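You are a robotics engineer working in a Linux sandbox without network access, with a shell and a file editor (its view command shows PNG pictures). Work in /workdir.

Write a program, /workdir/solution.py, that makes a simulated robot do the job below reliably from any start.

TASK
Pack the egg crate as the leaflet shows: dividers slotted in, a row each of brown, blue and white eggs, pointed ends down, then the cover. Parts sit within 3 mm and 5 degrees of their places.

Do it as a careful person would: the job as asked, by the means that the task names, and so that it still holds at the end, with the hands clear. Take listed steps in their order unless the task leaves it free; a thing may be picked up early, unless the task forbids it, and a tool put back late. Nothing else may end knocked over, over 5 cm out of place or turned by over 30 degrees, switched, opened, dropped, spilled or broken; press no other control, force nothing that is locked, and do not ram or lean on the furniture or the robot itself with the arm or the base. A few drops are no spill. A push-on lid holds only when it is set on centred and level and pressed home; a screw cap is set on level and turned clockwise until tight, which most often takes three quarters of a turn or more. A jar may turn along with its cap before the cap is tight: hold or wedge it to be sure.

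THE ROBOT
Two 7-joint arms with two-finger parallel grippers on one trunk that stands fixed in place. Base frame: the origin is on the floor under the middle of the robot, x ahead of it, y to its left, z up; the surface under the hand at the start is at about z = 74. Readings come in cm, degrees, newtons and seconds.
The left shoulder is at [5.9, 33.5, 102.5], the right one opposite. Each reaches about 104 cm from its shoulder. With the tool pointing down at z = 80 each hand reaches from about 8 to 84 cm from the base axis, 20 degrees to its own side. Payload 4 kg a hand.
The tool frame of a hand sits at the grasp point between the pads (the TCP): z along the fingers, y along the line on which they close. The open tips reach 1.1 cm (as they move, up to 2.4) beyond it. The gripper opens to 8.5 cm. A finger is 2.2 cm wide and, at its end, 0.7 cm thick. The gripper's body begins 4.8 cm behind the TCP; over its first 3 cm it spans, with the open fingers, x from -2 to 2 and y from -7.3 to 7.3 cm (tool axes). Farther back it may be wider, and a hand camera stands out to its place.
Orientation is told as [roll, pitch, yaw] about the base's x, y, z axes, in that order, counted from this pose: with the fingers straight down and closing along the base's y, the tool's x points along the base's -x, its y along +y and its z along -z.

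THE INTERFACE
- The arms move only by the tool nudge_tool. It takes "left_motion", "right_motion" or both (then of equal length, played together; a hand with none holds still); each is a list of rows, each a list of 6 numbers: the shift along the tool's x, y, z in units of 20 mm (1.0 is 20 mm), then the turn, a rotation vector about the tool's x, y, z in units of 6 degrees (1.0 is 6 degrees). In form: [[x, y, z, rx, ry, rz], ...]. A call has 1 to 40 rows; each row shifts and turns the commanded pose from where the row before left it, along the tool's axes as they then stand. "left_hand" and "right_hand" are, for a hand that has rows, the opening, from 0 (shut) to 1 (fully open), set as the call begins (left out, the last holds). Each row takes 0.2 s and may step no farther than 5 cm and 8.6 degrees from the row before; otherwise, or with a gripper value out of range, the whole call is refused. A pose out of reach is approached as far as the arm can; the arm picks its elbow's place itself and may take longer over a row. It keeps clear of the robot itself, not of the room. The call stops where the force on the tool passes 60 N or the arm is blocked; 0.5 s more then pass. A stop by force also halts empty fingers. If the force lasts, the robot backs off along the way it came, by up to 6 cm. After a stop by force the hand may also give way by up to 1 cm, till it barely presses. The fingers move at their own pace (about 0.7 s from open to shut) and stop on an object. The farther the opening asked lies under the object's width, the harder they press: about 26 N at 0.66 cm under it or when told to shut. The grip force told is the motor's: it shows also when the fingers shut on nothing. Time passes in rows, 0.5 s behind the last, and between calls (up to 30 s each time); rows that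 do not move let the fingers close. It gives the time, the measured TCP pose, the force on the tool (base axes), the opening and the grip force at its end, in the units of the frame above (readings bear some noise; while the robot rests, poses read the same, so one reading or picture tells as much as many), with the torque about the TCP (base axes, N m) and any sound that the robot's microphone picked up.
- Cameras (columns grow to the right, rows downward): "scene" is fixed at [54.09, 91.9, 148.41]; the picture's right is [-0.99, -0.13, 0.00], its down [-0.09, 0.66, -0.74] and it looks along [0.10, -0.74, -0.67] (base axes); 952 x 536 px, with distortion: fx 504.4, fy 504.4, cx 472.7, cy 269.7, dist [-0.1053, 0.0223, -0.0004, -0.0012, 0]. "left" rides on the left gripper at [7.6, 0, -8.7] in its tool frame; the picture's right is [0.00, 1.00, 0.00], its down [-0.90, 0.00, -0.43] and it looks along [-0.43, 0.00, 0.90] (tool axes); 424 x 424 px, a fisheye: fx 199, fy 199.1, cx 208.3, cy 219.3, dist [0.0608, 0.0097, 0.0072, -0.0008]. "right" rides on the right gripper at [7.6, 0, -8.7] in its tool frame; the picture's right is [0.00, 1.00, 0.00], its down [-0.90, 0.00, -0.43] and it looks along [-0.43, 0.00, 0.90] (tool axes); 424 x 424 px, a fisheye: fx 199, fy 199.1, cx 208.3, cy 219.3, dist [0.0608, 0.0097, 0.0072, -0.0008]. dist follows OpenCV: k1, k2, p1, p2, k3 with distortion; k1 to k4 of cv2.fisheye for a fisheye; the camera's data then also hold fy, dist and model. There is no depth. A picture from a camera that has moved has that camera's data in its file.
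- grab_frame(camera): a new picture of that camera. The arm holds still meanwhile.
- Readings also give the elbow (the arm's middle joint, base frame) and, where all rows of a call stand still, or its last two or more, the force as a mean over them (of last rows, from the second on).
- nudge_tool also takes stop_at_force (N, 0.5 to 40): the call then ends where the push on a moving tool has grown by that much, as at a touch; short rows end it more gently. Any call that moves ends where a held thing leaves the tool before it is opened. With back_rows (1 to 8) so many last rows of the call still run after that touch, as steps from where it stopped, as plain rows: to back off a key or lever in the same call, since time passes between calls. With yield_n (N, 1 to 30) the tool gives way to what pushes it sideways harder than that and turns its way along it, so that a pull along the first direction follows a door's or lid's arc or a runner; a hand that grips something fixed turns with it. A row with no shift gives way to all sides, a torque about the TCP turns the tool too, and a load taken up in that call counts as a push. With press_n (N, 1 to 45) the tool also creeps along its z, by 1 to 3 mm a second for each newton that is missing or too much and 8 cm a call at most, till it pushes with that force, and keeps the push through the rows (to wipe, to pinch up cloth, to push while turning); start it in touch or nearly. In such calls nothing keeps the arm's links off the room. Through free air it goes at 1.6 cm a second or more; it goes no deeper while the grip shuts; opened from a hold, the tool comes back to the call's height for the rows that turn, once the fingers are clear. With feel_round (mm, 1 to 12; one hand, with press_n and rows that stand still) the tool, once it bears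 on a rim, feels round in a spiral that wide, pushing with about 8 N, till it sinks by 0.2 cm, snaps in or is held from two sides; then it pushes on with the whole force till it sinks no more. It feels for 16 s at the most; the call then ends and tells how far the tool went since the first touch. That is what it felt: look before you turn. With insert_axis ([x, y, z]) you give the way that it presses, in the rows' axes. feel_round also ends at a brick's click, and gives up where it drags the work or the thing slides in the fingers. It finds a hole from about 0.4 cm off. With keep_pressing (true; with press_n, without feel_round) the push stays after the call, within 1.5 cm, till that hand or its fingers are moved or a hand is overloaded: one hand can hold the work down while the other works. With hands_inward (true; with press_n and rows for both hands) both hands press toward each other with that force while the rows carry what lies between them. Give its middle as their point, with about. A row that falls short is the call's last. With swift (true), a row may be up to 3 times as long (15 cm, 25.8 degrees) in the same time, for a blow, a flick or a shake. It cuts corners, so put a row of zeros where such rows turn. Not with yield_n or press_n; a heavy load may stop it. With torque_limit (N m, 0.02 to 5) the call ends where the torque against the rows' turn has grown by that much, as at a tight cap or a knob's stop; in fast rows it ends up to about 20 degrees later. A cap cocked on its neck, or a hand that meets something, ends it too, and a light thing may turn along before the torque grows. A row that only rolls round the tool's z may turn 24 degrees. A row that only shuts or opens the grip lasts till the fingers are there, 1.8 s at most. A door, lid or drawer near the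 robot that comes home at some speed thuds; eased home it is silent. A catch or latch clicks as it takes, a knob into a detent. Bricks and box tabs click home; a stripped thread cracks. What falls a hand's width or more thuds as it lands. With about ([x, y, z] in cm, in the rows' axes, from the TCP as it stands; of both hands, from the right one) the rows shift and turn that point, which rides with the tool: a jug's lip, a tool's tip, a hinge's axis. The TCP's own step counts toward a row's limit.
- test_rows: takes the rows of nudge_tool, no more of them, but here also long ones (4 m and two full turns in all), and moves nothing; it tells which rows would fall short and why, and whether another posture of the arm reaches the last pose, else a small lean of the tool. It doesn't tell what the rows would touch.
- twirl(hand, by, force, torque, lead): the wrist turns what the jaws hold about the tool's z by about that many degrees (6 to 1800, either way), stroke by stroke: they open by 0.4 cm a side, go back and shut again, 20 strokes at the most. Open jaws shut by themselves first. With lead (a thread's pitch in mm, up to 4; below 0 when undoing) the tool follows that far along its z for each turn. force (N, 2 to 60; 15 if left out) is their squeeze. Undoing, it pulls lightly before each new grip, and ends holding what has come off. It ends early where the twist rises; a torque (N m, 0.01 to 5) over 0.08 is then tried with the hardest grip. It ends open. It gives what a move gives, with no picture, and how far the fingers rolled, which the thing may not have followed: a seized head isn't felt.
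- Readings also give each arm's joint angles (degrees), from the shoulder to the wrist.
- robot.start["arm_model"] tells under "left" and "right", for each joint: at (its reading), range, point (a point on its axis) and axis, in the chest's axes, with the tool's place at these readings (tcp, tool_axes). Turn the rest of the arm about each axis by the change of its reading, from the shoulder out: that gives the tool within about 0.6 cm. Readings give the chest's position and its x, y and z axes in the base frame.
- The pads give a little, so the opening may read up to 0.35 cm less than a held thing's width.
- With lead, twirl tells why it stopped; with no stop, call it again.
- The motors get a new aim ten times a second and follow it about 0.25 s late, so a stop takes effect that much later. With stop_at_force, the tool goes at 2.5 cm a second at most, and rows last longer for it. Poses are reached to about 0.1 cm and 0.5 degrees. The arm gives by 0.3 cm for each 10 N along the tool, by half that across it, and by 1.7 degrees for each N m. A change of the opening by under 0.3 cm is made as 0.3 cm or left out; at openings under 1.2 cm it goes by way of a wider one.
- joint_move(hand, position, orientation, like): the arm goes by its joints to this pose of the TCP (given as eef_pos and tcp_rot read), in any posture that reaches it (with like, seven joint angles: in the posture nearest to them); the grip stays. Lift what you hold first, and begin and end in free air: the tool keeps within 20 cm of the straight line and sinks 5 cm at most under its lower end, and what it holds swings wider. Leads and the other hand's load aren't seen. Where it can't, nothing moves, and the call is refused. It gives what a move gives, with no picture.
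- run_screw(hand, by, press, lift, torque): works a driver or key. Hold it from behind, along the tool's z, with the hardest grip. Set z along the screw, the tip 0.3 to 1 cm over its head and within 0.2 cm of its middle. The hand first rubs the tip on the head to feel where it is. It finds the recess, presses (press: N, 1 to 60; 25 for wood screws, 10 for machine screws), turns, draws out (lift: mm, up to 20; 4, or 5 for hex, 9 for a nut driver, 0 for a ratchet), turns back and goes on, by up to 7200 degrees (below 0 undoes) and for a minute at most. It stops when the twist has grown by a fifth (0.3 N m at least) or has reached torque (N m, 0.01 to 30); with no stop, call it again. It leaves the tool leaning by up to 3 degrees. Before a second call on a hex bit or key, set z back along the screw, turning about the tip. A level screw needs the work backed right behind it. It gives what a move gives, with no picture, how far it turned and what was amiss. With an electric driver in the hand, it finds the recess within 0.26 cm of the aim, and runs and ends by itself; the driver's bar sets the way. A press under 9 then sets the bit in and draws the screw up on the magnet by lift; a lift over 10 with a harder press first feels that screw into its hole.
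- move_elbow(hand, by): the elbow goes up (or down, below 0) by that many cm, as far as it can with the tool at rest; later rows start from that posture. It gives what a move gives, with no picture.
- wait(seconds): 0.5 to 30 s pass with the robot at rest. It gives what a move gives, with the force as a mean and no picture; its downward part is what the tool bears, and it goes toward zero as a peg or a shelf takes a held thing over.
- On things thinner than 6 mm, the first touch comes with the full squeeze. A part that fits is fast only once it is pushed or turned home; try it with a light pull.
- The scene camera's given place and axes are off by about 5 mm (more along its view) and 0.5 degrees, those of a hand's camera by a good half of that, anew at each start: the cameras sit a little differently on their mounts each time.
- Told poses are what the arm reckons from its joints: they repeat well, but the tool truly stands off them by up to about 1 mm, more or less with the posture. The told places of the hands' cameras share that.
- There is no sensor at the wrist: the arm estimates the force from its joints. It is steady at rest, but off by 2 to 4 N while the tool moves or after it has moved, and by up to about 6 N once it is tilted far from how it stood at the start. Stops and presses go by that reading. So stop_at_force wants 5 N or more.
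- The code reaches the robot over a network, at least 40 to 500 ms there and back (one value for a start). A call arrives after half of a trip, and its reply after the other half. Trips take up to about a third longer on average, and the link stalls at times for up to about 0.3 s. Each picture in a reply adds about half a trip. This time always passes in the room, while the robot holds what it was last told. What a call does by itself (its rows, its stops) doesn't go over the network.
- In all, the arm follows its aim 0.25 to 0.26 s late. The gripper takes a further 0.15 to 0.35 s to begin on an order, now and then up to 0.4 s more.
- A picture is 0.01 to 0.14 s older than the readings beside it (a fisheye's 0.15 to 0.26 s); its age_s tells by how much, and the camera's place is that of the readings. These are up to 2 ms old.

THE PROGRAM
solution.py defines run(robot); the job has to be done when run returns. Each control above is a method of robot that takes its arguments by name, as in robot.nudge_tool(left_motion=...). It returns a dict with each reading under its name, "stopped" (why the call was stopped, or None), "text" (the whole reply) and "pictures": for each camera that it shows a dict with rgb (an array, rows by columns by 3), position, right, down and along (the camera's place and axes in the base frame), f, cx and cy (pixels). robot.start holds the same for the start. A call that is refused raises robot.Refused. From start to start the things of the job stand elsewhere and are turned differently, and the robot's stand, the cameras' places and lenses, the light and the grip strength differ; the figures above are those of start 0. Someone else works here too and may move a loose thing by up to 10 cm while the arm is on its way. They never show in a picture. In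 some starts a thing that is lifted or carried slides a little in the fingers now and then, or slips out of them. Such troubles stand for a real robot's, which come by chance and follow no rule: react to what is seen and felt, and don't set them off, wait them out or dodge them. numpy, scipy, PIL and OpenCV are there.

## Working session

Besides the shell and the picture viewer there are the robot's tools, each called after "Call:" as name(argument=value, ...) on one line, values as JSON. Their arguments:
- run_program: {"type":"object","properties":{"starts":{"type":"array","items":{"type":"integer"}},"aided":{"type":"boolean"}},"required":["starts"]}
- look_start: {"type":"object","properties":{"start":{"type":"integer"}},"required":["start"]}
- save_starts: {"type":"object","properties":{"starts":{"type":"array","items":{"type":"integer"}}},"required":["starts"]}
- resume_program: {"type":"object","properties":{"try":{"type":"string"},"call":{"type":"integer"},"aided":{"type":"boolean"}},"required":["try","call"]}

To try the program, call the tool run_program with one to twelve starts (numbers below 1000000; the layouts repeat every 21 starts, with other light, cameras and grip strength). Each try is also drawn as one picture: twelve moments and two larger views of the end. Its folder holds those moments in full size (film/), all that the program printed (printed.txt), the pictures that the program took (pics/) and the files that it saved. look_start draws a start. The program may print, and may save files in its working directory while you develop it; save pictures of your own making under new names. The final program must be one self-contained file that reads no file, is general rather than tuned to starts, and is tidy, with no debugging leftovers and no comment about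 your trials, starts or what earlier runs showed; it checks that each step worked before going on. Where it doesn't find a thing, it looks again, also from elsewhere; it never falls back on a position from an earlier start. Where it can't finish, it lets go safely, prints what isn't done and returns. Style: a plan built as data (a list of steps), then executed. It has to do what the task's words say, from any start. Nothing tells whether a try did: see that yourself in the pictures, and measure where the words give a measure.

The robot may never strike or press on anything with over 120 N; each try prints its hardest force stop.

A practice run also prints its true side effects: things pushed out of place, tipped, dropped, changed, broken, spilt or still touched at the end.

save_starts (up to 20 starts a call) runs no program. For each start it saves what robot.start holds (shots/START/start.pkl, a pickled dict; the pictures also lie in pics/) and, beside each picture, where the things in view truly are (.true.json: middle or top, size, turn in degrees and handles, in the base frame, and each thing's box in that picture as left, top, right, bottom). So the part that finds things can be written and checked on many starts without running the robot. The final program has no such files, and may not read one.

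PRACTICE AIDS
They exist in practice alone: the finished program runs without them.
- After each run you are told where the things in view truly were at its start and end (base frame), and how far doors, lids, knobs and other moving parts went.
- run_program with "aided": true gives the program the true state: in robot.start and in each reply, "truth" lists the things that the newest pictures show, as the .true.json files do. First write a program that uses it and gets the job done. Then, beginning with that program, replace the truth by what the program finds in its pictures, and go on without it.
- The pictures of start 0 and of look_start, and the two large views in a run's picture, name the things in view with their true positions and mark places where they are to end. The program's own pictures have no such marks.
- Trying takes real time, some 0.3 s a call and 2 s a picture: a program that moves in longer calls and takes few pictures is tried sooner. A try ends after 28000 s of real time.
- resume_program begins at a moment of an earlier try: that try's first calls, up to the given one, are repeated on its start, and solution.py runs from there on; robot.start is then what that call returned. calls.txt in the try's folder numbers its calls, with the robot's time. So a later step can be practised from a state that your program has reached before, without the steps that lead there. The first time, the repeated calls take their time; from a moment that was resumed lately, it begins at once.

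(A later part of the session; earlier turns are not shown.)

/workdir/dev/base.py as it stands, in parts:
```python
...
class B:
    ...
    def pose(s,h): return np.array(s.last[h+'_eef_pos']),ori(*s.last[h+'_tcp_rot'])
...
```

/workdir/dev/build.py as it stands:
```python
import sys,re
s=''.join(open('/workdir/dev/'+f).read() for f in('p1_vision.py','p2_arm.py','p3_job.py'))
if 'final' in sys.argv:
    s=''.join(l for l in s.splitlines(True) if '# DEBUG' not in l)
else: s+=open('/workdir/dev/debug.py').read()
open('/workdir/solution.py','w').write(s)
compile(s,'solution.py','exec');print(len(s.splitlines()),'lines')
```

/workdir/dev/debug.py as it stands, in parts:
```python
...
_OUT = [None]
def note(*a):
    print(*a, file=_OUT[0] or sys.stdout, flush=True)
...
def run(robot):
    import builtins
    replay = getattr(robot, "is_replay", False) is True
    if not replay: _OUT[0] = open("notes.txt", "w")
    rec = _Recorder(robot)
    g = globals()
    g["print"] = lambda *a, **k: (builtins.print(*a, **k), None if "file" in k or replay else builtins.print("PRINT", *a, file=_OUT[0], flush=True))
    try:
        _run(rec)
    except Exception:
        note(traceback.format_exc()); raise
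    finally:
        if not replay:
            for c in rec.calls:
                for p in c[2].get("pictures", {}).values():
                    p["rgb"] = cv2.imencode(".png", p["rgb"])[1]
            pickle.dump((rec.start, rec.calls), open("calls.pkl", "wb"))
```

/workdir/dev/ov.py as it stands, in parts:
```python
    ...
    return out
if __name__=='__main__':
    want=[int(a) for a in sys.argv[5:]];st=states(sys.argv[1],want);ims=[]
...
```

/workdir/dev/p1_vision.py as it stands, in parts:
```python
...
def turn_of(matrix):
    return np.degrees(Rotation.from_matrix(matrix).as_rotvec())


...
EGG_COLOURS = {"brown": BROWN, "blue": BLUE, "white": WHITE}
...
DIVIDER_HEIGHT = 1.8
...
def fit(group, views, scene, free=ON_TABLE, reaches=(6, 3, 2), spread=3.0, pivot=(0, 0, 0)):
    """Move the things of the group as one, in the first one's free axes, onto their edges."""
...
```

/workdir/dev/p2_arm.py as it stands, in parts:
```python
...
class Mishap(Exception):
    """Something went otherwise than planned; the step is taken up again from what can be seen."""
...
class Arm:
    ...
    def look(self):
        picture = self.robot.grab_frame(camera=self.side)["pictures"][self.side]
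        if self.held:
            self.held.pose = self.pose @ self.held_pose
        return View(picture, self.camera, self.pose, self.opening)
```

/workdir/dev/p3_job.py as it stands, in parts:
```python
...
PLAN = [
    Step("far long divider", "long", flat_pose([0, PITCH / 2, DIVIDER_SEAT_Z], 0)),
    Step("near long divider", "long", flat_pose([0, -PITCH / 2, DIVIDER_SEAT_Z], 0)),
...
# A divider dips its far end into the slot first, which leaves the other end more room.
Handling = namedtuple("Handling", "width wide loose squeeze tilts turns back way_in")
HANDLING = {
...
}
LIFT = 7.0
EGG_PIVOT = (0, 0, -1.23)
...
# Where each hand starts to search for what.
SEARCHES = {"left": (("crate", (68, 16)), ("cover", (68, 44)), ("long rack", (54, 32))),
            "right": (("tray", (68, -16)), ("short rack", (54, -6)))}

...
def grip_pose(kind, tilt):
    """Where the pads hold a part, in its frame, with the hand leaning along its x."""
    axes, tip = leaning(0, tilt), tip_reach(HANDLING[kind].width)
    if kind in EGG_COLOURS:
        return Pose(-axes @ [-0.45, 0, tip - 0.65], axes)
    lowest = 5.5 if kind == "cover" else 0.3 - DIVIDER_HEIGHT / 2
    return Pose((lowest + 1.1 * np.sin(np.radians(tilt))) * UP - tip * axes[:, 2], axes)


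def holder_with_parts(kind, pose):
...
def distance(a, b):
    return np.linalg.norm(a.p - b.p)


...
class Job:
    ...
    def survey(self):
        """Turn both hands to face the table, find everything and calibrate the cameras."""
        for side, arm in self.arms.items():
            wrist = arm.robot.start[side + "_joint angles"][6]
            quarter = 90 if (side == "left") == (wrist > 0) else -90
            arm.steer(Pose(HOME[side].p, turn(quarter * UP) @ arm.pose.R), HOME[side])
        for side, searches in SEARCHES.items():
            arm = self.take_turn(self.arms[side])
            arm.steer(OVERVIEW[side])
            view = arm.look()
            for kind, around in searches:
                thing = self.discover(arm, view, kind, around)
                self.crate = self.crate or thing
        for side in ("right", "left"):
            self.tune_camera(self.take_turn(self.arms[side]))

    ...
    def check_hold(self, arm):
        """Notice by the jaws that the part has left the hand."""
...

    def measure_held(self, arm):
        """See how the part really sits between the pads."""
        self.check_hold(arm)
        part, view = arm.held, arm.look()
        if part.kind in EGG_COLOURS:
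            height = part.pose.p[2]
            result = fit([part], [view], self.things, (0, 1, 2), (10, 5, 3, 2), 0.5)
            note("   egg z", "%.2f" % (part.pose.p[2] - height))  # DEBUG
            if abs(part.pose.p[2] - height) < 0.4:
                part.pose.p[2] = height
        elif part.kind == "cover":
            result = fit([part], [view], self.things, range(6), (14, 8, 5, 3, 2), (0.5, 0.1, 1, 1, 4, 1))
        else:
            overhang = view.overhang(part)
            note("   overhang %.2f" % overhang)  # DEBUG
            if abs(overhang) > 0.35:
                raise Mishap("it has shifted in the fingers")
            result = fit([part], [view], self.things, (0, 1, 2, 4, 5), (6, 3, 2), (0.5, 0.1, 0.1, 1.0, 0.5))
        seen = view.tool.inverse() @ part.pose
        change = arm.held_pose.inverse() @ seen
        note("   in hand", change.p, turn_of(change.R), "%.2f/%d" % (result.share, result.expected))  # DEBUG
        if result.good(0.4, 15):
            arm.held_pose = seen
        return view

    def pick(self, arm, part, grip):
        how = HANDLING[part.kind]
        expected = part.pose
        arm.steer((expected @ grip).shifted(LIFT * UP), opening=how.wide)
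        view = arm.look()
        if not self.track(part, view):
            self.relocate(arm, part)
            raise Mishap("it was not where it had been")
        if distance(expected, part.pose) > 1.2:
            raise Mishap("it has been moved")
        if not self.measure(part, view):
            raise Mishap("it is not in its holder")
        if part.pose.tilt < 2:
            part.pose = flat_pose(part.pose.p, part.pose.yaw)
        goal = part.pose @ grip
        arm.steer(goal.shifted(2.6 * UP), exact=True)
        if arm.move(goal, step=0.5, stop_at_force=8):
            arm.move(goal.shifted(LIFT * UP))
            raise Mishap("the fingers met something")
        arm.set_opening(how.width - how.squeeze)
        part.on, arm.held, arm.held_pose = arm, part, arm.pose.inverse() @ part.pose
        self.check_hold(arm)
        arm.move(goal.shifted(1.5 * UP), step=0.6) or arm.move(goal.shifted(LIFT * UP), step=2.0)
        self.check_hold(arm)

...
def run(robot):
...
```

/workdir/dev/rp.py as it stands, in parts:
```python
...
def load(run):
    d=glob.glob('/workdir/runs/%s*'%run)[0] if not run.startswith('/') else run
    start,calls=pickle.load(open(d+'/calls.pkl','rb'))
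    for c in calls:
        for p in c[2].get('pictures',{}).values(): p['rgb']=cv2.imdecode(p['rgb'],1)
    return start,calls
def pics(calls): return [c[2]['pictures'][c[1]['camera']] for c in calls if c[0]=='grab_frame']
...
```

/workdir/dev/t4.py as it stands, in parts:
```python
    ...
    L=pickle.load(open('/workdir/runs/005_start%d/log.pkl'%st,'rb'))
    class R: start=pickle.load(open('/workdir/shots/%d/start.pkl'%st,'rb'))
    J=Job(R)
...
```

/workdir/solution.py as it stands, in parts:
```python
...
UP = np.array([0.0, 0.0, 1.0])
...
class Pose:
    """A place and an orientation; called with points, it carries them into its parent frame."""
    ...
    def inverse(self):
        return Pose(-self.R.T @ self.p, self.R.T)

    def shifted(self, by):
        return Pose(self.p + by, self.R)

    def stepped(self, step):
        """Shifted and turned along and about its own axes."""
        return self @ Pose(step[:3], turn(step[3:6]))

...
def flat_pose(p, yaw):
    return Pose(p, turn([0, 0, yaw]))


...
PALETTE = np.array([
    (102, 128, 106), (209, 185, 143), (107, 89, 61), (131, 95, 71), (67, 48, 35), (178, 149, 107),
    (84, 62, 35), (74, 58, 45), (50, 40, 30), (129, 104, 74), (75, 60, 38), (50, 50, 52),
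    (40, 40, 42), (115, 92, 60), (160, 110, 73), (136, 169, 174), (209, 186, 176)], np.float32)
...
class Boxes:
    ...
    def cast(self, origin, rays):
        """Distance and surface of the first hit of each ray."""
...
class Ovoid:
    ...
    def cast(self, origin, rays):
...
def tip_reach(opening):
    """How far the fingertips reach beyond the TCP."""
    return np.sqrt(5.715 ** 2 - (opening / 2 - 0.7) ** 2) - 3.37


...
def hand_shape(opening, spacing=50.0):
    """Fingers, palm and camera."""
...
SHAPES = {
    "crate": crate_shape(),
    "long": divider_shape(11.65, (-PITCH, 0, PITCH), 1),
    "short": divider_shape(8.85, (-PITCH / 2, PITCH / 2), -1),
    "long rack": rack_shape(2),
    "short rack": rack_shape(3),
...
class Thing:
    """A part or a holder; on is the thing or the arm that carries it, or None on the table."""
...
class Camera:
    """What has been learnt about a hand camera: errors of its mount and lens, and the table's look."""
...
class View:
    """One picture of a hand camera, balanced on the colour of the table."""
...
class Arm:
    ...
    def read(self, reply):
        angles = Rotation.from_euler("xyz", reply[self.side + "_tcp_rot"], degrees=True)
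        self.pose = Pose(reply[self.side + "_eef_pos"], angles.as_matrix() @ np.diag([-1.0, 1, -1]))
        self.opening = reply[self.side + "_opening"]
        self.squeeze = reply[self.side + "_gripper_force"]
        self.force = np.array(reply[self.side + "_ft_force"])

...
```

Call:
run_program(starts=[2,16,11,4,5,6,7,8], aided=true)

```text
start 2: the program crashed; ended at 69 s after 30 calls; force stops 0; side effects: none; picture: runs/011_start2/film.png
truly, at the start (base frame, cm): egg crate middle [68.5, 13.3, 75.7], turned -90.0 degrees; long divider middle [48.7, 31.8, 75.7], turned -67.0 degrees; long divider middle [51.8, 33.1, 75.7], turned -67.0 degrees; short divider middle [45.5, -9.0, 75.7], turned -93.0 degrees; short divider middle [48.9, -9.2, 75.7], turned -93.0 degrees; short divider middle [52.3, -9.4, 75.7], turned -93.0 degrees; white egg middle [70.3, -28.6, 77.4], turned -92.0 degrees; white egg middle [64.7, -9.1, 77.4], turned -92.0 degrees; white egg middle [77.0, -22.4, 77.4], turned -92.0 degrees; white egg middle [70.8, -15.8, 77.4], turned -92.0 degrees; blue egg middle [64.2, -21.9, 77.4], turned -92.0 degrees; blue egg middle [76.7, -28.8, 77.4], turned -92.0 degrees; blue egg middle [71.1, -9.4, 77.4], turned -92.0 degrees; blue egg middle [77.2, -16.0, 77.4], turned -92.0 degrees; brown egg middle [70.6, -22.2, 77.4], turned -92.0 degrees; brown egg middle [64.4, -15.5, 77.4], turned -92.0 degrees
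truly, at the end (base frame, cm): egg crate middle [68.5, 13.3, 75.7], turned -90.0 degrees; long divider middle [48.7, 31.8, 75.7], turned -67.0 degrees; long divider middle [51.8, 33.1, 75.7], turned -67.0 degrees; short divider middle [45.5, -9.0, 75.7], turned -93.0 degrees; short divider middle [48.9, -9.2, 75.7], turned -93.0 degrees; short divider middle [52.3, -9.4, 75.7], turned -93.0 degrees; white egg middle [70.3, -28.6, 77.4], turned -92.0 degrees; white egg middle [64.7, -9.1, 77.4], turned -92.0 degrees; white egg middle [77.0, -22.4, 77.4], turned -92.0 degrees; white egg middle [70.8, -15.8, 77.4], turned -92.0 degrees; blue egg middle [64.2, -21.9, 77.4], turned -92.0 degrees; blue egg middle [76.7, -28.8, 77.4], turned -92.0 degrees; blue egg middle [71.1, -9.4, 77.4], turned -92.0 degrees; blue egg middle [77.2, -16.0, 77.4], turned -92.0 degrees; brown egg middle [70.6, -22.2, 77.4], turned -92.0 degrees; brown egg middle [64.4, -15.5, 77.4], turned -92.0 degrees
Traceback (most recent call last):
  File "solution.py", line 1245, in run
    _run(rec)
    ~~~~^^^^^
  File "solution.py", line 1207, in run
    job.perform(step)
    ~~~~~~~~~~~^^^^^^
  File "solution.py", line 1167, in perform
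    arm, grip = self.choose_grip(part, self.crate.pose @ step.seat)
                ~~~~~~~~~~~~~~~~^^^^^^^^^^^^^^^^^^^^^^^^^^^^^^^^^^^
  File "solution.py", line 1004, in choose_grip
    self.stances(arm, part, part.pose, grip, how.wide),
    ~~~~~~~~~~~~^^^^^^^^^^^^^^^^^^^^^^^^^^^^^^^^^^^^^^
  File "solution.py", line 984, in stances
    found += [(cost, pads.yaw, spin)] * (gap > -0.05)
             ~~~~~~~~~~~~~~~~~~~~~~~~~^~~~~~~~~~~~~~~
TypeError: can't multiply sequence by non-int of type 'numpy.bool'

start 16: the program crashed; ended at 60 s after 30 calls; force stops 0; side effects: none; picture: runs/011_start16/film.png
truly, at the start (base frame, cm): egg crate middle [69.5, 16.5, 75.7], turned -88.0 degrees; long divider middle [45.4, 33.2, 75.7], turned -90.0 degrees; long divider middle [48.8, 33.2, 75.7], turned -90.0 degrees; short divider middle [46.1, -2.2, 75.7], turned -96.0 degrees; short divider middle [49.5, -2.5, 75.7], turned -96.0 degrees; short divider middle [52.9, -2.9, 75.7], turned -96.0 degrees; white egg middle [68.5, -26.3, 77.4], turned -105.0 degrees; white egg middle [67.1, -6.1, 77.4], turned -105.0 degrees; white egg middle [76.3, -21.7, 77.4], turned -105.0 degrees; white egg middle [71.7, -13.9, 77.4], turned -105.0 degrees; blue egg middle [63.9, -18.5, 77.4], turned -105.0 degrees; blue egg middle [74.7, -27.9, 77.4], turned -105.0 degrees; blue egg middle [73.3, -7.8, 77.4], turned -105.0 degrees; blue egg middle [77.9, -15.6, 77.4], turned -105.0 degrees; brown egg middle [70.1, -20.1, 77.4], turned -105.0 degrees; brown egg middle [65.5, -12.3, 77.4], turned -105.0 degrees
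truly, at the end (base frame, cm): egg crate middle [69.5, 16.5, 75.7], turned -88.0 degrees; long divider middle [45.4, 33.2, 75.7], turned -90.0 degrees; long divider middle [48.8, 33.2, 75.7], turned -90.0 degrees; short divider middle [46.1, -2.2, 75.7], turned -96.0 degrees; short divider middle [49.5, -2.5, 75.7], turned -96.0 degrees; short divider middle [52.9, -2.9, 75.7], turned -96.0 degrees; white egg middle [68.5, -26.3, 77.4], turned -105.0 degrees; white egg middle [67.1, -6.1, 77.4], turned -105.0 degrees; white egg middle [76.3, -21.7, 77.4], turned -105.0 degrees; white egg middle [71.7, -13.9, 77.4], turned -105.0 degrees; blue egg middle [63.9, -18.5, 77.4], turned -105.0 degrees; blue egg middle [74.7, -27.9, 77.4], turned -105.0 degrees; blue egg middle [73.3, -7.8, 77.4], turned -105.0 degrees; blue egg middle [77.9, -15.6, 77.4], turned -105.0 degrees; brown egg middle [70.1, -20.1, 77.4], turned -105.0 degrees; brown egg middle [65.5, -12.3, 77.4], turned -105.0 degrees
Traceback (most recent call last):
  File "solution.py", line 1245, in run
    _run(rec)
    ~~~~^^^^^
  File "solution.py", line 1207, in run
    job.perform(step)
    ~~~~~~~~~~~^^^^^^
  File "solution.py", line 1167, in perform
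    arm, grip = self.choose_grip(part, self.crate.pose @ step.seat)
                ~~~~~~~~~~~~~~~~^^^^^^^^^^^^^^^^^^^^^^^^^^^^^^^^^^^
  File "solution.py", line 1004, in choose_grip
    self.stances(arm, part, part.pose, grip, how.wide),
    ~~~~~~~~~~~~^^^^^^^^^^^^^^^^^^^^^^^^^^^^^^^^^^^^^^
  File "solution.py", line 984, in stances
    found += [(cost, pads.yaw, spin)] * (gap > -0.05)
             ~~~~~~~~~~~~~~~~~~~~~~~~~^~~~~~~~~~~~~~~
TypeError: can't multiply sequence by non-int of type 'numpy.bool'

start 11: the program crashed; ended at 93 s after 42 calls; force stops 0; side effects: none; picture: runs/011_start11/film.png
truly, at the start (base frame, cm): egg crate middle [73.0, 12.7, 75.7], turned -86.0 degrees; long divider middle [48.2, 35.3, 75.7], turned -92.0 degrees; long divider middle [51.6, 35.2, 75.7], turned -92.0 degrees; short divider middle [48.3, 0.1, 75.7], turned -109.0 degrees; short divider middle [51.5, -1.0, 75.7], turned -109.0 degrees; short divider middle [54.7, -2.1, 75.7], turned -109.0 degrees; white egg middle [70.6, -28.6, 77.4], turned -95.0 degrees; white egg middle [66.0, -8.9, 77.4], turned -95.0 degrees; white egg middle [77.5, -22.8, 77.4], turned -95.0 degrees; white egg middle [71.8, -15.8, 77.4], turned -95.0 degrees; blue egg middle [64.8, -21.6, 77.4], turned -95.0 degrees; blue egg middle [76.9, -29.2, 77.4], turned -95.0 degrees; blue egg middle [72.4, -9.5, 77.4], turned -95.0 degrees; blue egg middle [78.1, -16.4, 77.4], turned -95.0 degrees; brown egg middle [71.2, -22.2, 77.4], turned -95.0 degrees; brown egg middle [65.4, -15.3, 77.4], turned -95.0 degrees
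truly, at the end (base frame, cm): egg crate middle [70.2, 11.5, 75.7], turned -84.0 degrees; long divider middle [48.2, 35.3, 75.7], turned -92.0 degrees; long divider middle [51.6, 35.2, 75.7], turned -92.0 degrees; short divider middle [48.3, 0.1, 75.7], turned -109.0 degrees; short divider middle [51.5, -1.0, 75.7], turned -109.0 degrees; short divider middle [54.7, -2.1, 75.7], turned -109.0 degrees; white egg middle [70.6, -28.6, 77.4], turned -95.0 degrees; white egg middle [66.0, -8.9, 77.4], turned -95.0 degrees; white egg middle [77.5, -22.8, 77.4], turned -95.0 degrees; white egg middle [71.8, -15.8, 77.4], turned -95.0 degrees; blue egg middle [64.8, -21.6, 77.4], turned -95.0 degrees; blue egg middle [76.9, -29.2, 77.4], turned -95.0 degrees; blue egg middle [72.4, -9.5, 77.4], turned -95.0 degrees; blue egg middle [78.1, -16.4, 77.4], turned -95.0 degrees; brown egg middle [71.2, -22.2, 77.4], turned -95.0 degrees; brown egg middle [65.4, -15.3, 77.4], turned -95.0 degrees
Traceback (most recent call last):
  File "solution.py", line 1245, in run
    _run(rec)
    ~~~~^^^^^
  File "solution.py", line 1207, in run
    job.perform(step)
    ~~~~~~~~~~~^^^^^^
  File "solution.py", line 1167, in perform
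    arm, grip = self.choose_grip(part, self.crate.pose @ step.seat)
                ~~~~~~~~~~~~~~~~^^^^^^^^^^^^^^^^^^^^^^^^^^^^^^^^^^^
  File "solution.py", line 1004, in choose_grip
    self.stances(arm, part, part.pose, grip, how.wide),
    ~~~~~~~~~~~~^^^^^^^^^^^^^^^^^^^^^^^^^^^^^^^^^^^^^^
  File "solution.py", line 984, in stances
    found += [(cost, pads.yaw, spin)] * (gap > -0.05)
             ~~~~~~~~~~~~~~~~~~~~~~~~~^~~~~~~~~~~~~~~
TypeError: can't multiply sequence by non-int of type 'numpy.bool'

start 4: the program crashed; ended at 59 s after 30 calls; force stops 0; side effects: none; picture: runs/011_start4/film.png
truly, at the start (base frame, cm): egg crate middle [72.1, 15.8, 75.7], turned -83.0 degrees; long divider middle [49.6, 29.6, 75.7], turned -87.0 degrees; long divider middle [53.0, 29.8, 75.7], turned -87.0 degrees; short divider middle [48.0, -7.6, 75.7], turned -95.0 degrees; short divider middle [51.3, -7.9, 75.7], turned -95.0 degrees; short divider middle [54.7, -8.2, 75.7], turned -95.0 degrees; white egg middle [71.8, -27.1, 77.4], turned -89.0 degrees; white egg middle [65.1, -8.0, 77.4], turned -89.0 degrees; white egg middle [78.1, -20.6, 77.4], turned -89.0 degrees; white egg middle [71.6, -14.3, 77.4], turned -89.0 degrees; blue egg middle [65.3, -20.8, 77.4], turned -89.0 degrees; blue egg middle [78.2, -27.0, 77.4], turned -89.0 degrees; blue egg middle [71.5, -7.9, 77.4], turned -89.0 degrees; blue egg middle [78.0, -14.2, 77.4], turned -89.0 degrees; brown egg middle [71.7, -20.7, 77.4], turned -89.0 degrees; brown egg middle [65.2, -14.4, 77.4], turned -89.0 degrees
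truly, at the end (base frame, cm): egg crate middle [72.1, 15.8, 75.7], turned -83.0 degrees; long divider middle [49.6, 29.6, 75.7], turned -87.0 degrees; long divider middle [53.0, 29.8, 75.7], turned -87.0 degrees; short divider middle [48.0, -7.6, 75.7], turned -95.0 degrees; short divider middle [51.3, -7.9, 75.7], turned -95.0 degrees; short divider middle [54.7, -8.2, 75.7], turned -95.0 degrees; white egg middle [71.8, -27.1, 77.4], turned -89.0 degrees; white egg middle [65.1, -8.0, 77.4], turned -89.0 degrees; white egg middle [78.1, -20.6, 77.4], turned -89.0 degrees; white egg middle [71.6, -14.3, 77.4], turned -89.0 degrees; blue egg middle [65.3, -20.8, 77.4], turned -89.0 degrees; blue egg middle [78.2, -27.0, 77.4], turned -89.0 degrees; blue egg middle [71.5, -7.9, 77.4], turned -89.0 degrees; blue egg middle [78.0, -14.2, 77.4], turned -89.0 degrees; brown egg middle [71.7, -20.7, 77.4], turned -89.0 degrees; brown egg middle [65.2, -14.4, 77.4], turned -89.0 degrees
Traceback (most recent call last):
  File "solution.py", line 1245, in run
    _run(rec)
    ~~~~^^^^^
  File "solution.py", line 1207, in run
    job.perform(step)
    ~~~~~~~~~~~^^^^^^
  File "solution.py", line 1167, in perform
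    arm, grip = self.choose_grip(part, self.crate.pose @ step.seat)
                ~~~~~~~~~~~~~~~~^^^^^^^^^^^^^^^^^^^^^^^^^^^^^^^^^^^
  File "solution.py", line 1004, in choose_grip
    self.stances(arm, part, part.pose, grip, how.wide),
    ~~~~~~~~~~~~^^^^^^^^^^^^^^^^^^^^^^^^^^^^^^^^^^^^^^
  File "solution.py", line 984, in stances
    found += [(cost, pads.yaw, spin)] * (gap > -0.05)
             ~~~~~~~~~~~~~~~~~~~~~~~~~^~~~~~~~~~~~~~~
TypeError: can't multiply sequence by non-int of type 'numpy.bool'

start 5: the program crashed; ended at 54 s after 30 calls; force stops 0; side effects: none; picture: runs/011_start5/film.png
truly, at the start (base frame, cm): egg crate middle [70.5, 15.6, 75.7], turned -82.0 degrees; long divider middle [48.3, 40.1, 75.7], turned -72.0 degrees; long divider middle [51.6, 41.2, 75.7], turned -72.0 degrees; short divider middle [46.5, -7.5, 75.7], turned -97.0 degrees; short divider middle [49.9, -7.9, 75.7], turned -97.0 degrees; short divider middle [53.3, -8.3, 75.7], turned -97.0 degrees; white egg middle [69.3, -26.3, 77.4], turned -94.0 degrees; white egg middle [64.0, -6.7, 77.4], turned -94.0 degrees; white egg middle [76.0, -20.3, 77.4], turned -94.0 degrees; white egg middle [70.0, -13.5, 77.4], turned -94.0 degrees; blue egg middle [63.3, -19.5, 77.4], turned -94.0 degrees; blue egg middle [75.6, -26.7, 77.4], turned -94.0 degrees; blue egg middle [70.4, -7.1, 77.4], turned -94.0 degrees; blue egg middle [76.4, -13.9, 77.4], turned -94.0 degrees; brown egg middle [69.6, -19.9, 77.4], turned -94.0 degrees; brown egg middle [63.7, -13.1, 77.4], turned -94.0 degrees
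truly, at the end (base frame, cm): egg crate middle [70.5, 15.6, 75.7], turned -82.0 degrees; long divider middle [48.3, 40.1, 75.7], turned -72.0 degrees; long divider middle [51.6, 41.2, 75.7], turned -72.0 degrees; short divider middle [46.5, -7.5, 75.7], turned -97.0 degrees; short divider middle [49.9, -7.9, 75.7], turned -97.0 degrees; short divider middle [53.3, -8.3, 75.7], turned -97.0 degrees; white egg middle [69.3, -26.3, 77.4], turned -94.0 degrees; white egg middle [64.0, -6.7, 77.4], turned -94.0 degrees; white egg middle [76.0, -20.3, 77.4], turned -94.0 degrees; white egg middle [70.0, -13.5, 77.4], turned -94.0 degrees; blue egg middle [63.3, -19.5, 77.4], turned -94.0 degrees; blue egg middle [75.6, -26.7, 77.4], turned -94.0 degrees; blue egg middle [70.4, -7.1, 77.4], turned -94.0 degrees; blue egg middle [76.4, -13.9, 77.4], turned -94.0 degrees; brown egg middle [69.6, -19.9, 77.4], turned -94.0 degrees; brown egg middle [63.7, -13.1, 77.4], turned -94.0 degrees
Traceback (most recent call last):
  File "solution.py", line 1245, in run
    _run(rec)
    ~~~~^^^^^
  File "solution.py", line 1207, in run
    job.perform(step)
    ~~~~~~~~~~~^^^^^^
  File "solution.py", line 1167, in perform
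    arm, grip = self.choose_grip(part, self.crate.pose @ step.seat)
                ~~~~~~~~~~~~~~~~^^^^^^^^^^^^^^^^^^^^^^^^^^^^^^^^^^^
  File "solution.py", line 1004, in choose_grip
    self.stances(arm, part, part.pose, grip, how.wide),
    ~~~~~~~~~~~~^^^^^^^^^^^^^^^^^^^^^^^^^^^^^^^^^^^^^^
  File "solution.py", line 984, in stances
    found += [(cost, pads.yaw, spin)] * (gap > -0.05)
             ~~~~~~~~~~~~~~~~~~~~~~~~~^~~~~~~~~~~~~~~
TypeError: can't multiply sequence by non-int of type 'numpy.bool'

start 6: the program crashed; ended at 60 s after 32 calls; force stops 0; side effects: none; picture: runs/011_start6/film.png
truly, at the start (base frame, cm): egg crate middle [69.4, 17.1, 75.7], turned -95.0 degrees; long divider middle [50.4, 33.0, 75.7], turned -86.0 degrees; long divider middle [53.8, 33.3, 75.7], turned -86.0 degrees; short divider middle [46.8, -10.4, 75.7], turned -79.0 degrees; short divider middle [50.1, -9.8, 75.7], turned -79.0 degrees; short divider middle [53.5, -9.2, 75.7], turned -79.0 degrees; white egg middle [67.8, -22.5, 77.4], turned -91.0 degrees; white egg middle [61.7, -3.2, 77.4], turned -91.0 degrees; white egg middle [74.3, -16.2, 77.4], turned -91.0 degrees; white egg middle [68.0, -9.7, 77.4], turned -91.0 degrees; blue egg middle [61.5, -16.0, 77.4], turned -91.0 degrees; blue egg middle [74.2, -22.6, 77.4], turned -91.0 degrees; blue egg middle [68.1, -3.3, 77.4], turned -91.0 degrees; blue egg middle [74.4, -9.8, 77.4], turned -91.0 degrees; brown egg middle [67.9, -16.1, 77.4], turned -91.0 degrees; brown egg middle [61.6, -9.6, 77.4], turned -91.0 degrees
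truly, at the end (base frame, cm): egg crate middle [69.4, 17.1, 75.7], turned -95.0 degrees; long divider middle [50.4, 33.0, 75.7], turned -86.0 degrees; long divider middle [53.8, 33.3, 75.7], turned -86.0 degrees; short divider middle [46.8, -10.4, 75.7], turned -79.0 degrees; short divider middle [50.1, -9.8, 75.7], turned -79.0 degrees; short divider middle [53.5, -9.2, 75.7], turned -79.0 degrees; white egg middle [67.8, -22.5, 77.4], turned -91.0 degrees; white egg middle [61.7, -3.2, 77.4], turned -91.0 degrees; white egg middle [74.3, -16.2, 77.4], turned -91.0 degrees; white egg middle [68.0, -9.7, 77.4], turned -91.0 degrees; blue egg middle [61.5, -16.0, 77.4], turned -91.0 degrees; blue egg middle [74.2, -22.6, 77.4], turned -91.0 degrees; blue egg middle [68.1, -3.3, 77.4], turned -91.0 degrees; blue egg middle [74.4, -9.8, 77.4], turned -91.0 degrees; brown egg middle [67.9, -16.1, 77.4], turned -91.0 degrees; brown egg middle [61.6, -9.6, 77.4], turned -91.0 degrees
Traceback (most recent call last):
  File "solution.py", line 1245, in run
    _run(rec)
    ~~~~^^^^^
  File "solution.py", line 1207, in run
    job.perform(step)
    ~~~~~~~~~~~^^^^^^
  File "solution.py", line 1167, in perform
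    arm, grip = self.choose_grip(part, self.crate.pose @ step.seat)
                ~~~~~~~~~~~~~~~~^^^^^^^^^^^^^^^^^^^^^^^^^^^^^^^^^^^
  File "solution.py", line 1004, in choose_grip
    self.stances(arm, part, part.pose, grip, how.wide),
    ~~~~~~~~~~~~^^^^^^^^^^^^^^^^^^^^^^^^^^^^^^^^^^^^^^
  File "solution.py", line 984, in stances
    found += [(cost, pads.yaw, spin)] * (gap > -0.05)
             ~~~~~~~~~~~~~~~~~~~~~~~~~^~~~~~~~~~~~~~~
TypeError: can't multiply sequence by non-int of type 'numpy.bool'

start 7: the program crashed; ended at 53 s after 30 calls; force stops 0; side effects: none; picture: runs/011_start7/film.png
truly, at the start (base frame, cm): egg crate middle [71.7, 14.3, 75.7], turned -98.0 degrees; long divider middle [48.6, 38.2, 75.7], turned -104.0 degrees; long divider middle [51.9, 37.4, 75.7], turned -104.0 degrees; short divider middle [47.9, 5.2, 75.7], turned -82.0 degrees; short divider middle [51.3, 5.6, 75.7], turned -82.0 degrees; short divider middle [54.7, 6.1, 75.7], turned -82.0 degrees; white egg middle [68.3, -28.2, 77.4], turned -93.0 degrees; white egg middle [62.9, -8.7, 77.4], turned -93.0 degrees; white egg middle [75.0, -22.1, 77.4], turned -93.0 degrees; white egg middle [69.0, -15.4, 77.4], turned -93.0 degrees; blue egg middle [62.2, -21.5, 77.4], turned -93.0 degrees; blue egg middle [74.7, -28.5, 77.4], turned -93.0 degrees; blue egg middle [69.3, -9.0, 77.4], turned -93.0 degrees; blue egg middle [75.3, -15.7, 77.4], turned -93.0 degrees; brown egg middle [68.6, -21.8, 77.4], turned -93.0 degrees; brown egg middle [62.6, -15.1, 77.4], turned -93.0 degrees
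truly, at the end (base frame, cm): egg crate middle [71.7, 14.3, 75.7], turned -98.0 degrees; long divider middle [48.6, 38.2, 75.7], turned -104.0 degrees; long divider middle [51.9, 37.4, 75.7], turned -104.0 degrees; short divider middle [47.9, 5.2, 75.7], turned -82.0 degrees; short divider middle [51.3, 5.6, 75.7], turned -82.0 degrees; short divider middle [54.7, 6.1, 75.7], turned -82.0 degrees; white egg middle [68.3, -28.2, 77.4], turned -93.0 degrees; white egg middle [62.9, -8.7, 77.4], turned -93.0 degrees; white egg middle [75.0, -22.1, 77.4], turned -93.0 degrees; white egg middle [69.0, -15.4, 77.4], turned -93.0 degrees; blue egg middle [62.2, -21.5, 77.4], turned -93.0 degrees; blue egg middle [74.7, -28.5, 77.4], turned -93.0 degrees; blue egg middle [69.3, -9.0, 77.4], turned -93.0 degrees; blue egg middle [75.3, -15.7, 77.4], turned -93.0 degrees; brown egg middle [68.6, -21.8, 77.4], turned -93.0 degrees; brown egg middle [62.6, -15.1, 77.4], turned -93.0 degrees
Traceback (most recent call last):
  File "solution.py", line 1245, in run
    _run(rec)
    ~~~~^^^^^
  File "solution.py", line 1207, in run
    job.perform(step)
    ~~~~~~~~~~~^^^^^^
  File "solution.py", line 1167, in perform
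    arm, grip = self.choose_grip(part, self.crate.pose @ step.seat)
                ~~~~~~~~~~~~~~~~^^^^^^^^^^^^^^^^^^^^^^^^^^^^^^^^^^^
  File "solution.py", line 1004, in choose_grip
    self.stances(arm, part, part.pose, grip, how.wide),
    ~~~~~~~~~~~~^^^^^^^^^^^^^^^^^^^^^^^^^^^^^^^^^^^^^^
  File "solution.py", line 984, in stances
    found += [(cost, pads.yaw, spin)] * (gap > -0.05)
             ~~~~~~~~~~~~~~~~~~~~~~~~~^~~~~~~~~~~~~~~
TypeError: can't multiply sequence by non-int of type 'numpy.bool'

start 8: the program crashed; ended at 60 s after 30 calls; force stops 0; side effects: none; picture: runs/011_start8/film.png
truly, at the start (base frame, cm): egg crate middle [70.9, 12.6, 75.7], turned -83.0 degrees; long divider middle [47.8, 37.0, 75.7], turned -94.0 degrees; long divider middle [51.2, 36.7, 75.7], turned -94.0 degrees; short divider middle [47.7, 0.4, 75.7], turned -99.0 degrees; short divider middle [51.0, -0.2, 75.7], turned -99.0 degrees; short divider middle [54.4, -0.7, 75.7], turned -99.0 degrees; white egg middle [69.8, -28.8, 77.4], turned -90.0 degrees; white egg middle [63.3, -9.6, 77.4], turned -90.0 degrees; white egg middle [76.2, -22.3, 77.4], turned -90.0 degrees; white egg middle [69.7, -16.0, 77.4], turned -90.0 degrees; blue egg middle [63.4, -22.4, 77.4], turned -90.0 degrees; blue egg middle [76.2, -28.7, 77.4], turned -90.0 degrees; blue egg middle [69.7, -9.6, 77.4], turned -90.0 degrees; blue egg middle [76.1, -15.9, 77.4], turned -90.0 degrees; brown egg middle [69.8, -22.4, 77.4], turned -90.0 degrees; brown egg middle [63.3, -16.0, 77.4], turned -90.0 degrees
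truly, at the end (base frame, cm): egg crate middle [70.9, 12.6, 75.7], turned -83.0 degrees; long divider middle [47.8, 37.0, 75.7], turned -94.0 degrees; long divider middle [51.2, 36.7, 75.7], turned -94.0 degrees; short divider middle [47.7, 0.4, 75.7], turned -99.0 degrees; short divider middle [51.0, -0.2, 75.7], turned -99.0 degrees; short divider middle [54.4, -0.7, 75.7], turned -99.0 degrees; white egg middle [69.8, -28.8, 77.4], turned -90.0 degrees; white egg middle [63.3, -9.6, 77.4], turned -90.0 degrees; white egg middle [76.2, -22.3, 77.4], turned -90.0 degrees; white egg middle [69.7, -16.0, 77.4], turned -90.0 degrees; blue egg middle [63.4, -22.4, 77.4], turned -90.0 degrees; blue egg middle [76.2, -28.7, 77.4], turned -90.0 degrees; blue egg middle [69.7, -9.6, 77.4], turned -90.0 degrees; blue egg middle [76.1, -15.9, 77.4], turned -90.0 degrees; brown egg middle [69.8, -22.4, 77.4], turned -90.0 degrees; brown egg middle [63.3, -16.0, 77.4], turned -90.0 degrees
Traceback (most recent call last):
  File "solution.py", line 1245, in run
    _run(rec)
    ~~~~^^^^^
  File "solution.py", line 1207, in run
    job.perform(step)
    ~~~~~~~~~~~^^^^^^
  File "solution.py", line 1167, in perform
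    arm, grip = self.choose_grip(part, self.crate.pose @ step.seat)
                ~~~~~~~~~~~~~~~~^^^^^^^^^^^^^^^^^^^^^^^^^^^^^^^^^^^
  File "solution.py", line 1004, in choose_grip
    self.stances(arm, part, part.pose, grip, how.wide),
    ~~~~~~~~~~~~^^^^^^^^^^^^^^^^^^^^^^^^^^^^^^^^^^^^^^
  File "solution.py", line 984, in stances
    found += [(cost, pads.yaw, spin)] * (gap > -0.05)
             ~~~~~~~~~~~~~~~~~~~~~~~~~^~~~~~~~~~~~~~~
TypeError: can't multiply sequence by non-int of type 'numpy.bool'
```

```bash
cd /workdir && python3 - <<'E'
def sub(path,a,b,count=1):
    s=open(path).read();assert s.count(a)>=1,(path,a);open(path,'w').write(s.replace(a,b,count))
sub('dev/p3_job.py',"                found += [(cost, pads.yaw, spin)] * (gap > -0.05)\n","                if gap > -0.05:\n                    found.append((cost, pads.yaw, spin))\n")
sub('dev/debug.py',"note(traceback.format_exc()); raise","note(traceback.format_exc()); builtins.print('CRASH', traceback.format_exc().splitlines()[-1])")
E
cat > dev/mock.py <<'E'
"""kinematic mock robot for smoke tests: mock.py START [event python]"""
import sys,pickle,copy;sys.path.insert(0,'/workdir');sys.path.insert(0,'/workdir/dev')
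import numpy as np,cv2
import solution as S
from solution import Pose,Thing,turn,UP,flat_pose
from scipy.spatial.transform import Rotation as Ro
class Mock:
    is_replay=True
    class Refused(Exception): pass
    def __init__(s,n,hook=None):
        s.start=st=pickle.load(open('/workdir/shots/%d/start.pkl'%n,'rb'));s.hook=hook;s.rng=np.random.default_rng(n)
        s.pose={h:Pose(st[h+'_eef_pos'],Ro.from_euler('xyz',st[h+'_tcp_rot'],degrees=True).as_matrix()@np.diag([-1.,1,-1])) for h in('left','right')}
        s.cam={h:s.pose[h].R.T@np.array([st['pictures'][h][k] for k in('right','down','along')]).T for h in s.pose}
        s.open={'left':8.5,'right':8.5};s.held={'left':None,'right':None};s.n=0;s.pics=[];s.lifts=0
        r=s.rng;u=r.uniform
        s.things=[Thing('crate',flat_pose([u(68,73),u(12,17),74],u(-100,-80))),Thing('cover',flat_pose([u(68,72),u(46,50),74],u(-100,-80)))]
        s.things+=S.holder_with_parts('long rack',flat_pose([u(48,52),u(30,40),74],u(-105,-70)))+S.holder_with_parts('short rack',flat_pose([u(48,52),u(-10,4),74],u(-105,-80)))
        tray=S.holder_with_parts('tray',flat_pose([u(68,72),u(-20,-16),74],u(-100,-85)))
        for e,c in zip(tray[1:],r.permutation(['brown','blue','white']*4)): e.kind=str(c);e.shape=S.SHAPES[c]
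        s.things+=tray;s.rays={}
    def reply(s,stopped=None):
        d={'stopped':stopped,'text':'','t':s.n}
        for h,p in s.pose.items():
            d[h+'_eef_pos']=p.p.tolist();d[h+'_tcp_rot']=Ro.from_matrix(p.R@np.diag([-1.,1,-1])).as_euler('xyz',degrees=True).tolist()
            d[h+'_opening']=s.open[h];d[h+'_gripper_force']=20 if s.held[h] or s.open[h]<.05 else 0;d[h+'_ft_force']=[0,0,0];d[h+'_joint angles']=[0]*7;d[h+'_elbow']=[20,30,135]
        return d
    def jaws(s,h,o):
        if s.held[h]:
            if o>s.open[h]+.1:
                t=s.held[h][0];s.held[h]=None;s.open[h]=o
                if s.hook: s.hook(s,'release',h,t)
            return
        g=np.stack(np.meshgrid(np.linspace(-1,1,9),np.arange(-s.open[h]/2,s.open[h]/2,.02),np.linspace(-1.2,S.tip_reach(o)-.05,12)),-1).reshape(-1,3)
        for t in s.things if o<s.open[h] and len(g) else []:
            if t.kind in S.HANDLING and np.linalg.norm(t.pose.p-s.pose[h].p)<t.shape.bound+3:
                ins=t.shape.distance(t.pose.inverse()(s.pose[h](g)))<0
                if ins.any() and np.ptp(g[ins,1])>o-.05:
                    mid=(g[ins,1].max()+g[ins,1].min())/2;t.pose=t.pose.shifted(-mid*s.pose[h].R[:,1])
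                    s.held[h]=[t,s.pose[h].inverse()@t.pose];s.open[h]=np.ptp(g[ins,1])-.02;s.lifts+=1;return
        s.open[h]=o
    def nudge_tool(s,**k):
        s.n+=1
        for h in s.pose:
            rows=k.get(h+'_motion')
            if rows is None: continue
            assert 1<=len(rows)<=40
            if h+'_hand' in k: assert 0<=k[h+'_hand']<=1;s.jaws(h,k[h+'_hand']*8.5)
            for r in rows:
                r=np.array(r);assert np.linalg.norm(r[:3])*2<=5 and np.linalg.norm(r[3:])*6<=8.6,r
                s.pose[h]=s.pose[h].stepped(r*[2,2,2,6,6,6])
                if s.held[h]: s.held[h][0].pose=s.pose[h]@s.held[h][1]
                if s.hook: s.hook(s,'row',h,s.held[h] and s.held[h][0])
        return s.reply()
    def grab_frame(s,camera):
        h=camera
        if h=='scene': return {'pictures':{}}
        p=dict(s.start['pictures'][h]);R=s.pose[h].R@s.cam[h]
        p.update(right=R[:,0],down=R[:,1],along=R[:,2]);v=S.View(p,S.Camera(),s.pose[h],s.open[h])
        if h not in s.rays: s.rays[h]=v.rays(np.stack(np.meshgrid(np.arange(424.),np.arange(424.)),-1).reshape(-1,2))@v.eye.R
        rays=s.rays[h]@v.eye.R.T;o='right' if h=='left' else 'left'
        d,su=S.cast(s.things+[v.hand,Thing('hand',s.pose[o],shape=S.hand_shape(s.open[o]))],v.eye.p,rays)
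        pads=S.cast([v.pads],v.eye.p,rays)[0]<d+.3;X=v.eye.p+rays*np.minimum(d,1e3)[:,None]
        for t in s.things:
            if t.kind=='crate':
                i=np.flatnonzero(su==S.PALE);q=t.pose.inverse()(X[i]);su[i[np.linalg.norm(q[:,None]-t.shape.holes,axis=2).min(1)<S.HOLE_RADIUS]]=S.HOLE
        im=S.PALETTE[su];im[pads]=(70,72,75)
        im=cv2.GaussianBlur(im.reshape(424,424,3),(0,0),.9)+s.rng.normal(0,2,(424,424,3))
        p['rgb']=np.clip(im,0,255).astype(np.uint8);s.pics.append(p['rgb']);return {'pictures':{h:p},'text':''}
    def report(s):
        c=s.things[0].pose
        for st in S.PLAN:
            t=min((t for t in s.things if t.kind==st.kind),key=lambda t:S.distance(t.pose,c@st.seat));d=S.distance(t.pose,c@st.seat)
            if d>.3 or t.pose.tilt>5: print('MOCK off:',st.name,'%.2f %.1f'%(d,t.pose.tilt))
        print('MOCK done',s.n,'calls',len(s.pics),'pictures')
if __name__=='__main__':
    g={'S':S,'np':np,'Pose':Pose,'turn':turn,'UP':UP,'flat_pose':flat_pose}
    if len(sys.argv)>2: exec(open(sys.argv[2]).read(),g)
    m=Mock(int(sys.argv[1]),g.get('hook'))
    if 'setup' in g: g['setup'](m)
    S._OUT[0]=open('/tmp/mock%s.txt'%sys.argv[1],'w');S.run(m);m.report();pickle.dump(m.pics,open('/tmp/mockpics.pkl','wb'))
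E
cat > dev/h_slide.py <<'E'
done=set()
def hook(m,what,h,t):
    if what=='row' and t and m.lifts in(1,4,9,20) and m.lifts not in done and m.pose[h].p[2]>83.5:
        done.add(m.lifts);t.pose=t.pose.shifted(-1.3*UP);m.held[h][1]=m.pose[h].inverse()@t.pose
    if what=='release' and t.kind in('long','short') and t.pose.p[2]<75.6: t.pose.p[2]=75.7
E
python3 dev/build.py; nproc; time python3 dev/mock.py 0 dev/h_slide.py; grep -E "overhang|Trace|Error" /tmp/mock0.txt | head -20
```

```text
1254 lines
2
far long divider: it has shifted in the fingers
brown egg 3: it leans
brown egg 3: it is not in its holder
brown egg 3: it is out of reach
brown egg 3: it is out of reach
brown egg 3: it is out of reach
brown egg 3: it is out of reach
brown egg 3: it is out of reach
brown egg 3: it is out of reach
Not done: gave up
MOCK off: middle short divider 0.85 0.3
MOCK off: brown egg 3 1.41 0.0
MOCK off: brown egg 4 5.86 0.0
MOCK off: blue egg 3 20.86 0.0
MOCK off: blue egg 4 15.39 0.0
MOCK off: blue egg 2 26.38 0.0
MOCK off: blue egg 1 31.93 0.0
MOCK off: white egg 2 27.41 0.0
MOCK off: white egg 1 32.98 0.0
MOCK off: white egg 3 21.85 0.0
MOCK off: white egg 4 16.33 0.0
MOCK off: cover 36.12 0.0
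MOCK done 132 calls 46 pictures
   overhang in rack 0.04
   overhang -0.68
   overhang in rack 0.00
   overhang 0.00
   overhang in rack 0.00
   overhang 0.08
   overhang in rack 0.10
   overhang -0.30
   overhang in rack 0.10
   overhang 0.04
   overhang in rack 0.14
   overhang -0.02
real	1m20.681s
user	1m23.680s
sys	0m4.908s
```

```bash
cd /workdir && sed -n '/STEP brown egg 3/,$p' /tmp/mock0.txt | head -30 | cut -c1-150
```

```text
STEP brown egg 3
   option right 3.13
  [picture 42 right call 162]
   agree tray <71.44 -19.87 74.09 y-89.0 t0.0> 0.99/250 bare 0.00
   measure brown <78.01 -29.35 77.89 y-89.0 t0.1> 1.00/64 True
   hold 4.260000000000003 20 [0 0 0]
   hold 4.260000000000003 20 [0 0 0]
   hold 4.260000000000003 20 [0 0 0]
   hold 4.260000000000003 20 [0 0 0]
  [picture 43 right call 169]
   egg z 0.25
   in hand [-0.04 -0.16  0.  ] [-0. -0.  0.] 0.69/32
   agree crate <71.21 13.36 74.09 y-99.1 t0.0> 0.90/577 bare 0.00
   entry [-0.  0. -0.] [ 0.  0. -0.]
   down [ 0.  -0.  -0.1] [0 0 0]
   hold 4.260000000000003 20 [0 0 0]
  [picture 44 right call 175]
   agree crate <71.20 13.36 74.09 y-99.2 t0.0> 0.84/738 bare 0.00
   measure brown <76.34 9.64 77.89 y-54.2 t3.9> 0.44/64 False
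   placed <0.06 0.06 -0.00 y45.0 t3.9>
   option left 8.21
  [picture 45 left call 178]
   agree crate <71.18 13.36 74.09 y-99.2 t0.0> 0.72/412 bare 0.00
   measure brown <76.30 9.83 77.88 y-54.1 t6.3> 0.48/64 False
```

```bash
cd /workdir && python3 - <<'E'
J='dev/p3_job.py';s=open(J).read()
i,j=s.index('    def measure_held(self'),s.index('    def pick(self')
s=s[:i]+'''    def measure_held(self, arm):
        """See how the part really sits between the pads."""
        self.check_hold(arm)
        part, view = arm.held, arm.look()
        expected, trials = part.pose, []
        free, spread = HANDLING[part.kind].play
        if part.kind in DIVIDERS:
            overhang = view.overhang(part)
            note("   overhang %.2f" % overhang)  # DEBUG
            if abs(overhang) > 0.25:
                raise Mishap("it has shifted in the fingers")
        for slide in (0,) if part.kind in DIVIDERS else (0, 0.7, 1.4):
            part.pose = expected.shifted(-slide * UP)
            result = fit([part], [view], self.things, free, (5, 3, 2, 2), spread)
            trials.append((result.share * (result.expected >= 15) - 0.02 * slide, part.pose))
        score, part.pose = max(trials, key=lambda t: t[0])
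        note("   in hand", (expected.inverse() @ part.pose).p, turn_of(expected.R.T @ part.pose.R), np.array([t[0] for t in trials]))  # DEBUG
        if score < 0.4:
            raise Mishap("it has shifted in the fingers")
        if part.kind in EGG_COLOURS and abs(part.pose.p[2] - expected.p[2]) < 0.4:
            part.pose.p[2] = expected.p[2]
        arm.held_pose = view.tool.inverse() @ part.pose
        return view

'''+s[j:]
i,j=s.index('Handling = namedtuple'),s.index('LIFT = 7')
s=s[:i]+'''Handling = namedtuple("Handling", "width wide loose squeeze tilts turns play back way_in")
DIVIDER_PLAY = ((0, 1, 2, 4, 5), (0.5, 0.1, 0.1, 1.0, 0.5))
HANDLING = {
    "long": Handling(0.4, 2.0, 1.5, 0.4, (15, 25, 5, 35), (0, 180), DIVIDER_PLAY, 8.5,
                     ((-0.15, 2.7, 2.5), (-0.15, 1.65, 2.5), (0.08, 1.65, 2.5), (0.08, 1.1, 0))),
    "short": Handling(0.4, 2.0, 1.5, 0.4, (16, 24, 32, 40), (0, 180), DIVIDER_PLAY, 6.5,
                      ((-0.15, 2.7, 3), (-0.15, 1.65, 3), (0.04, 1.65, 3), (0.0, 1.1, 0))),
    "cover": Handling(1.7, 3.6, 3.2, 1.7, (10, 20, 0, 30), (0, 180),
                      (range(6), (0.5, 0.1, 0.5, 1, 4, 1)), 0, ((0, 3.0, 0),)),
    **dict.fromkeys(EGG_COLOURS, Handling(4.3, 5.5, 4.85, 0.48, (35, 40, 28, 45), range(0, 360, 15),
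                                          ((0, 1, 2), 0.5), 0, ((0, 1.6, 0),))),
}
DIVIDERS = ("long", "short")
'''+s[j:]
s=s.replace("else 0.3 - DIVIDER_HEIGHT / 2","else 0.22 - DIVIDER_HEIGHT / 2")
open(J,'w').write(s)
E
python3 dev/build.py; time python3 dev/mock.py 0 dev/h_slide.py; grep -E "overhang|Trace|Error" /tmp/mock0.txt | head -20
```

```text
1256 lines
far long divider: it has shifted in the fingers
middle short divider: it has shifted in the fingers
MOCK done 268 calls 81 pictures
   overhang in rack 0.00
   overhang -0.66
   overhang in rack 0.08
   overhang 0.04
   overhang in rack -0.02
   overhang 0.10
   overhang in rack 0.02
   overhang -0.38
   overhang in rack 0.16
   overhang 0.06
   overhang in rack 0.12
   overhang 0.00
   overhang in rack 0.16
   overhang 0.00
real	2m7.755s
user	2m20.007s
sys	0m8.141s
```

```bash
cd /workdir && python3 dev/build.py && ls runs | tail -3
```

```text
1256 lines
011_start6
011_start7
011_start8
```

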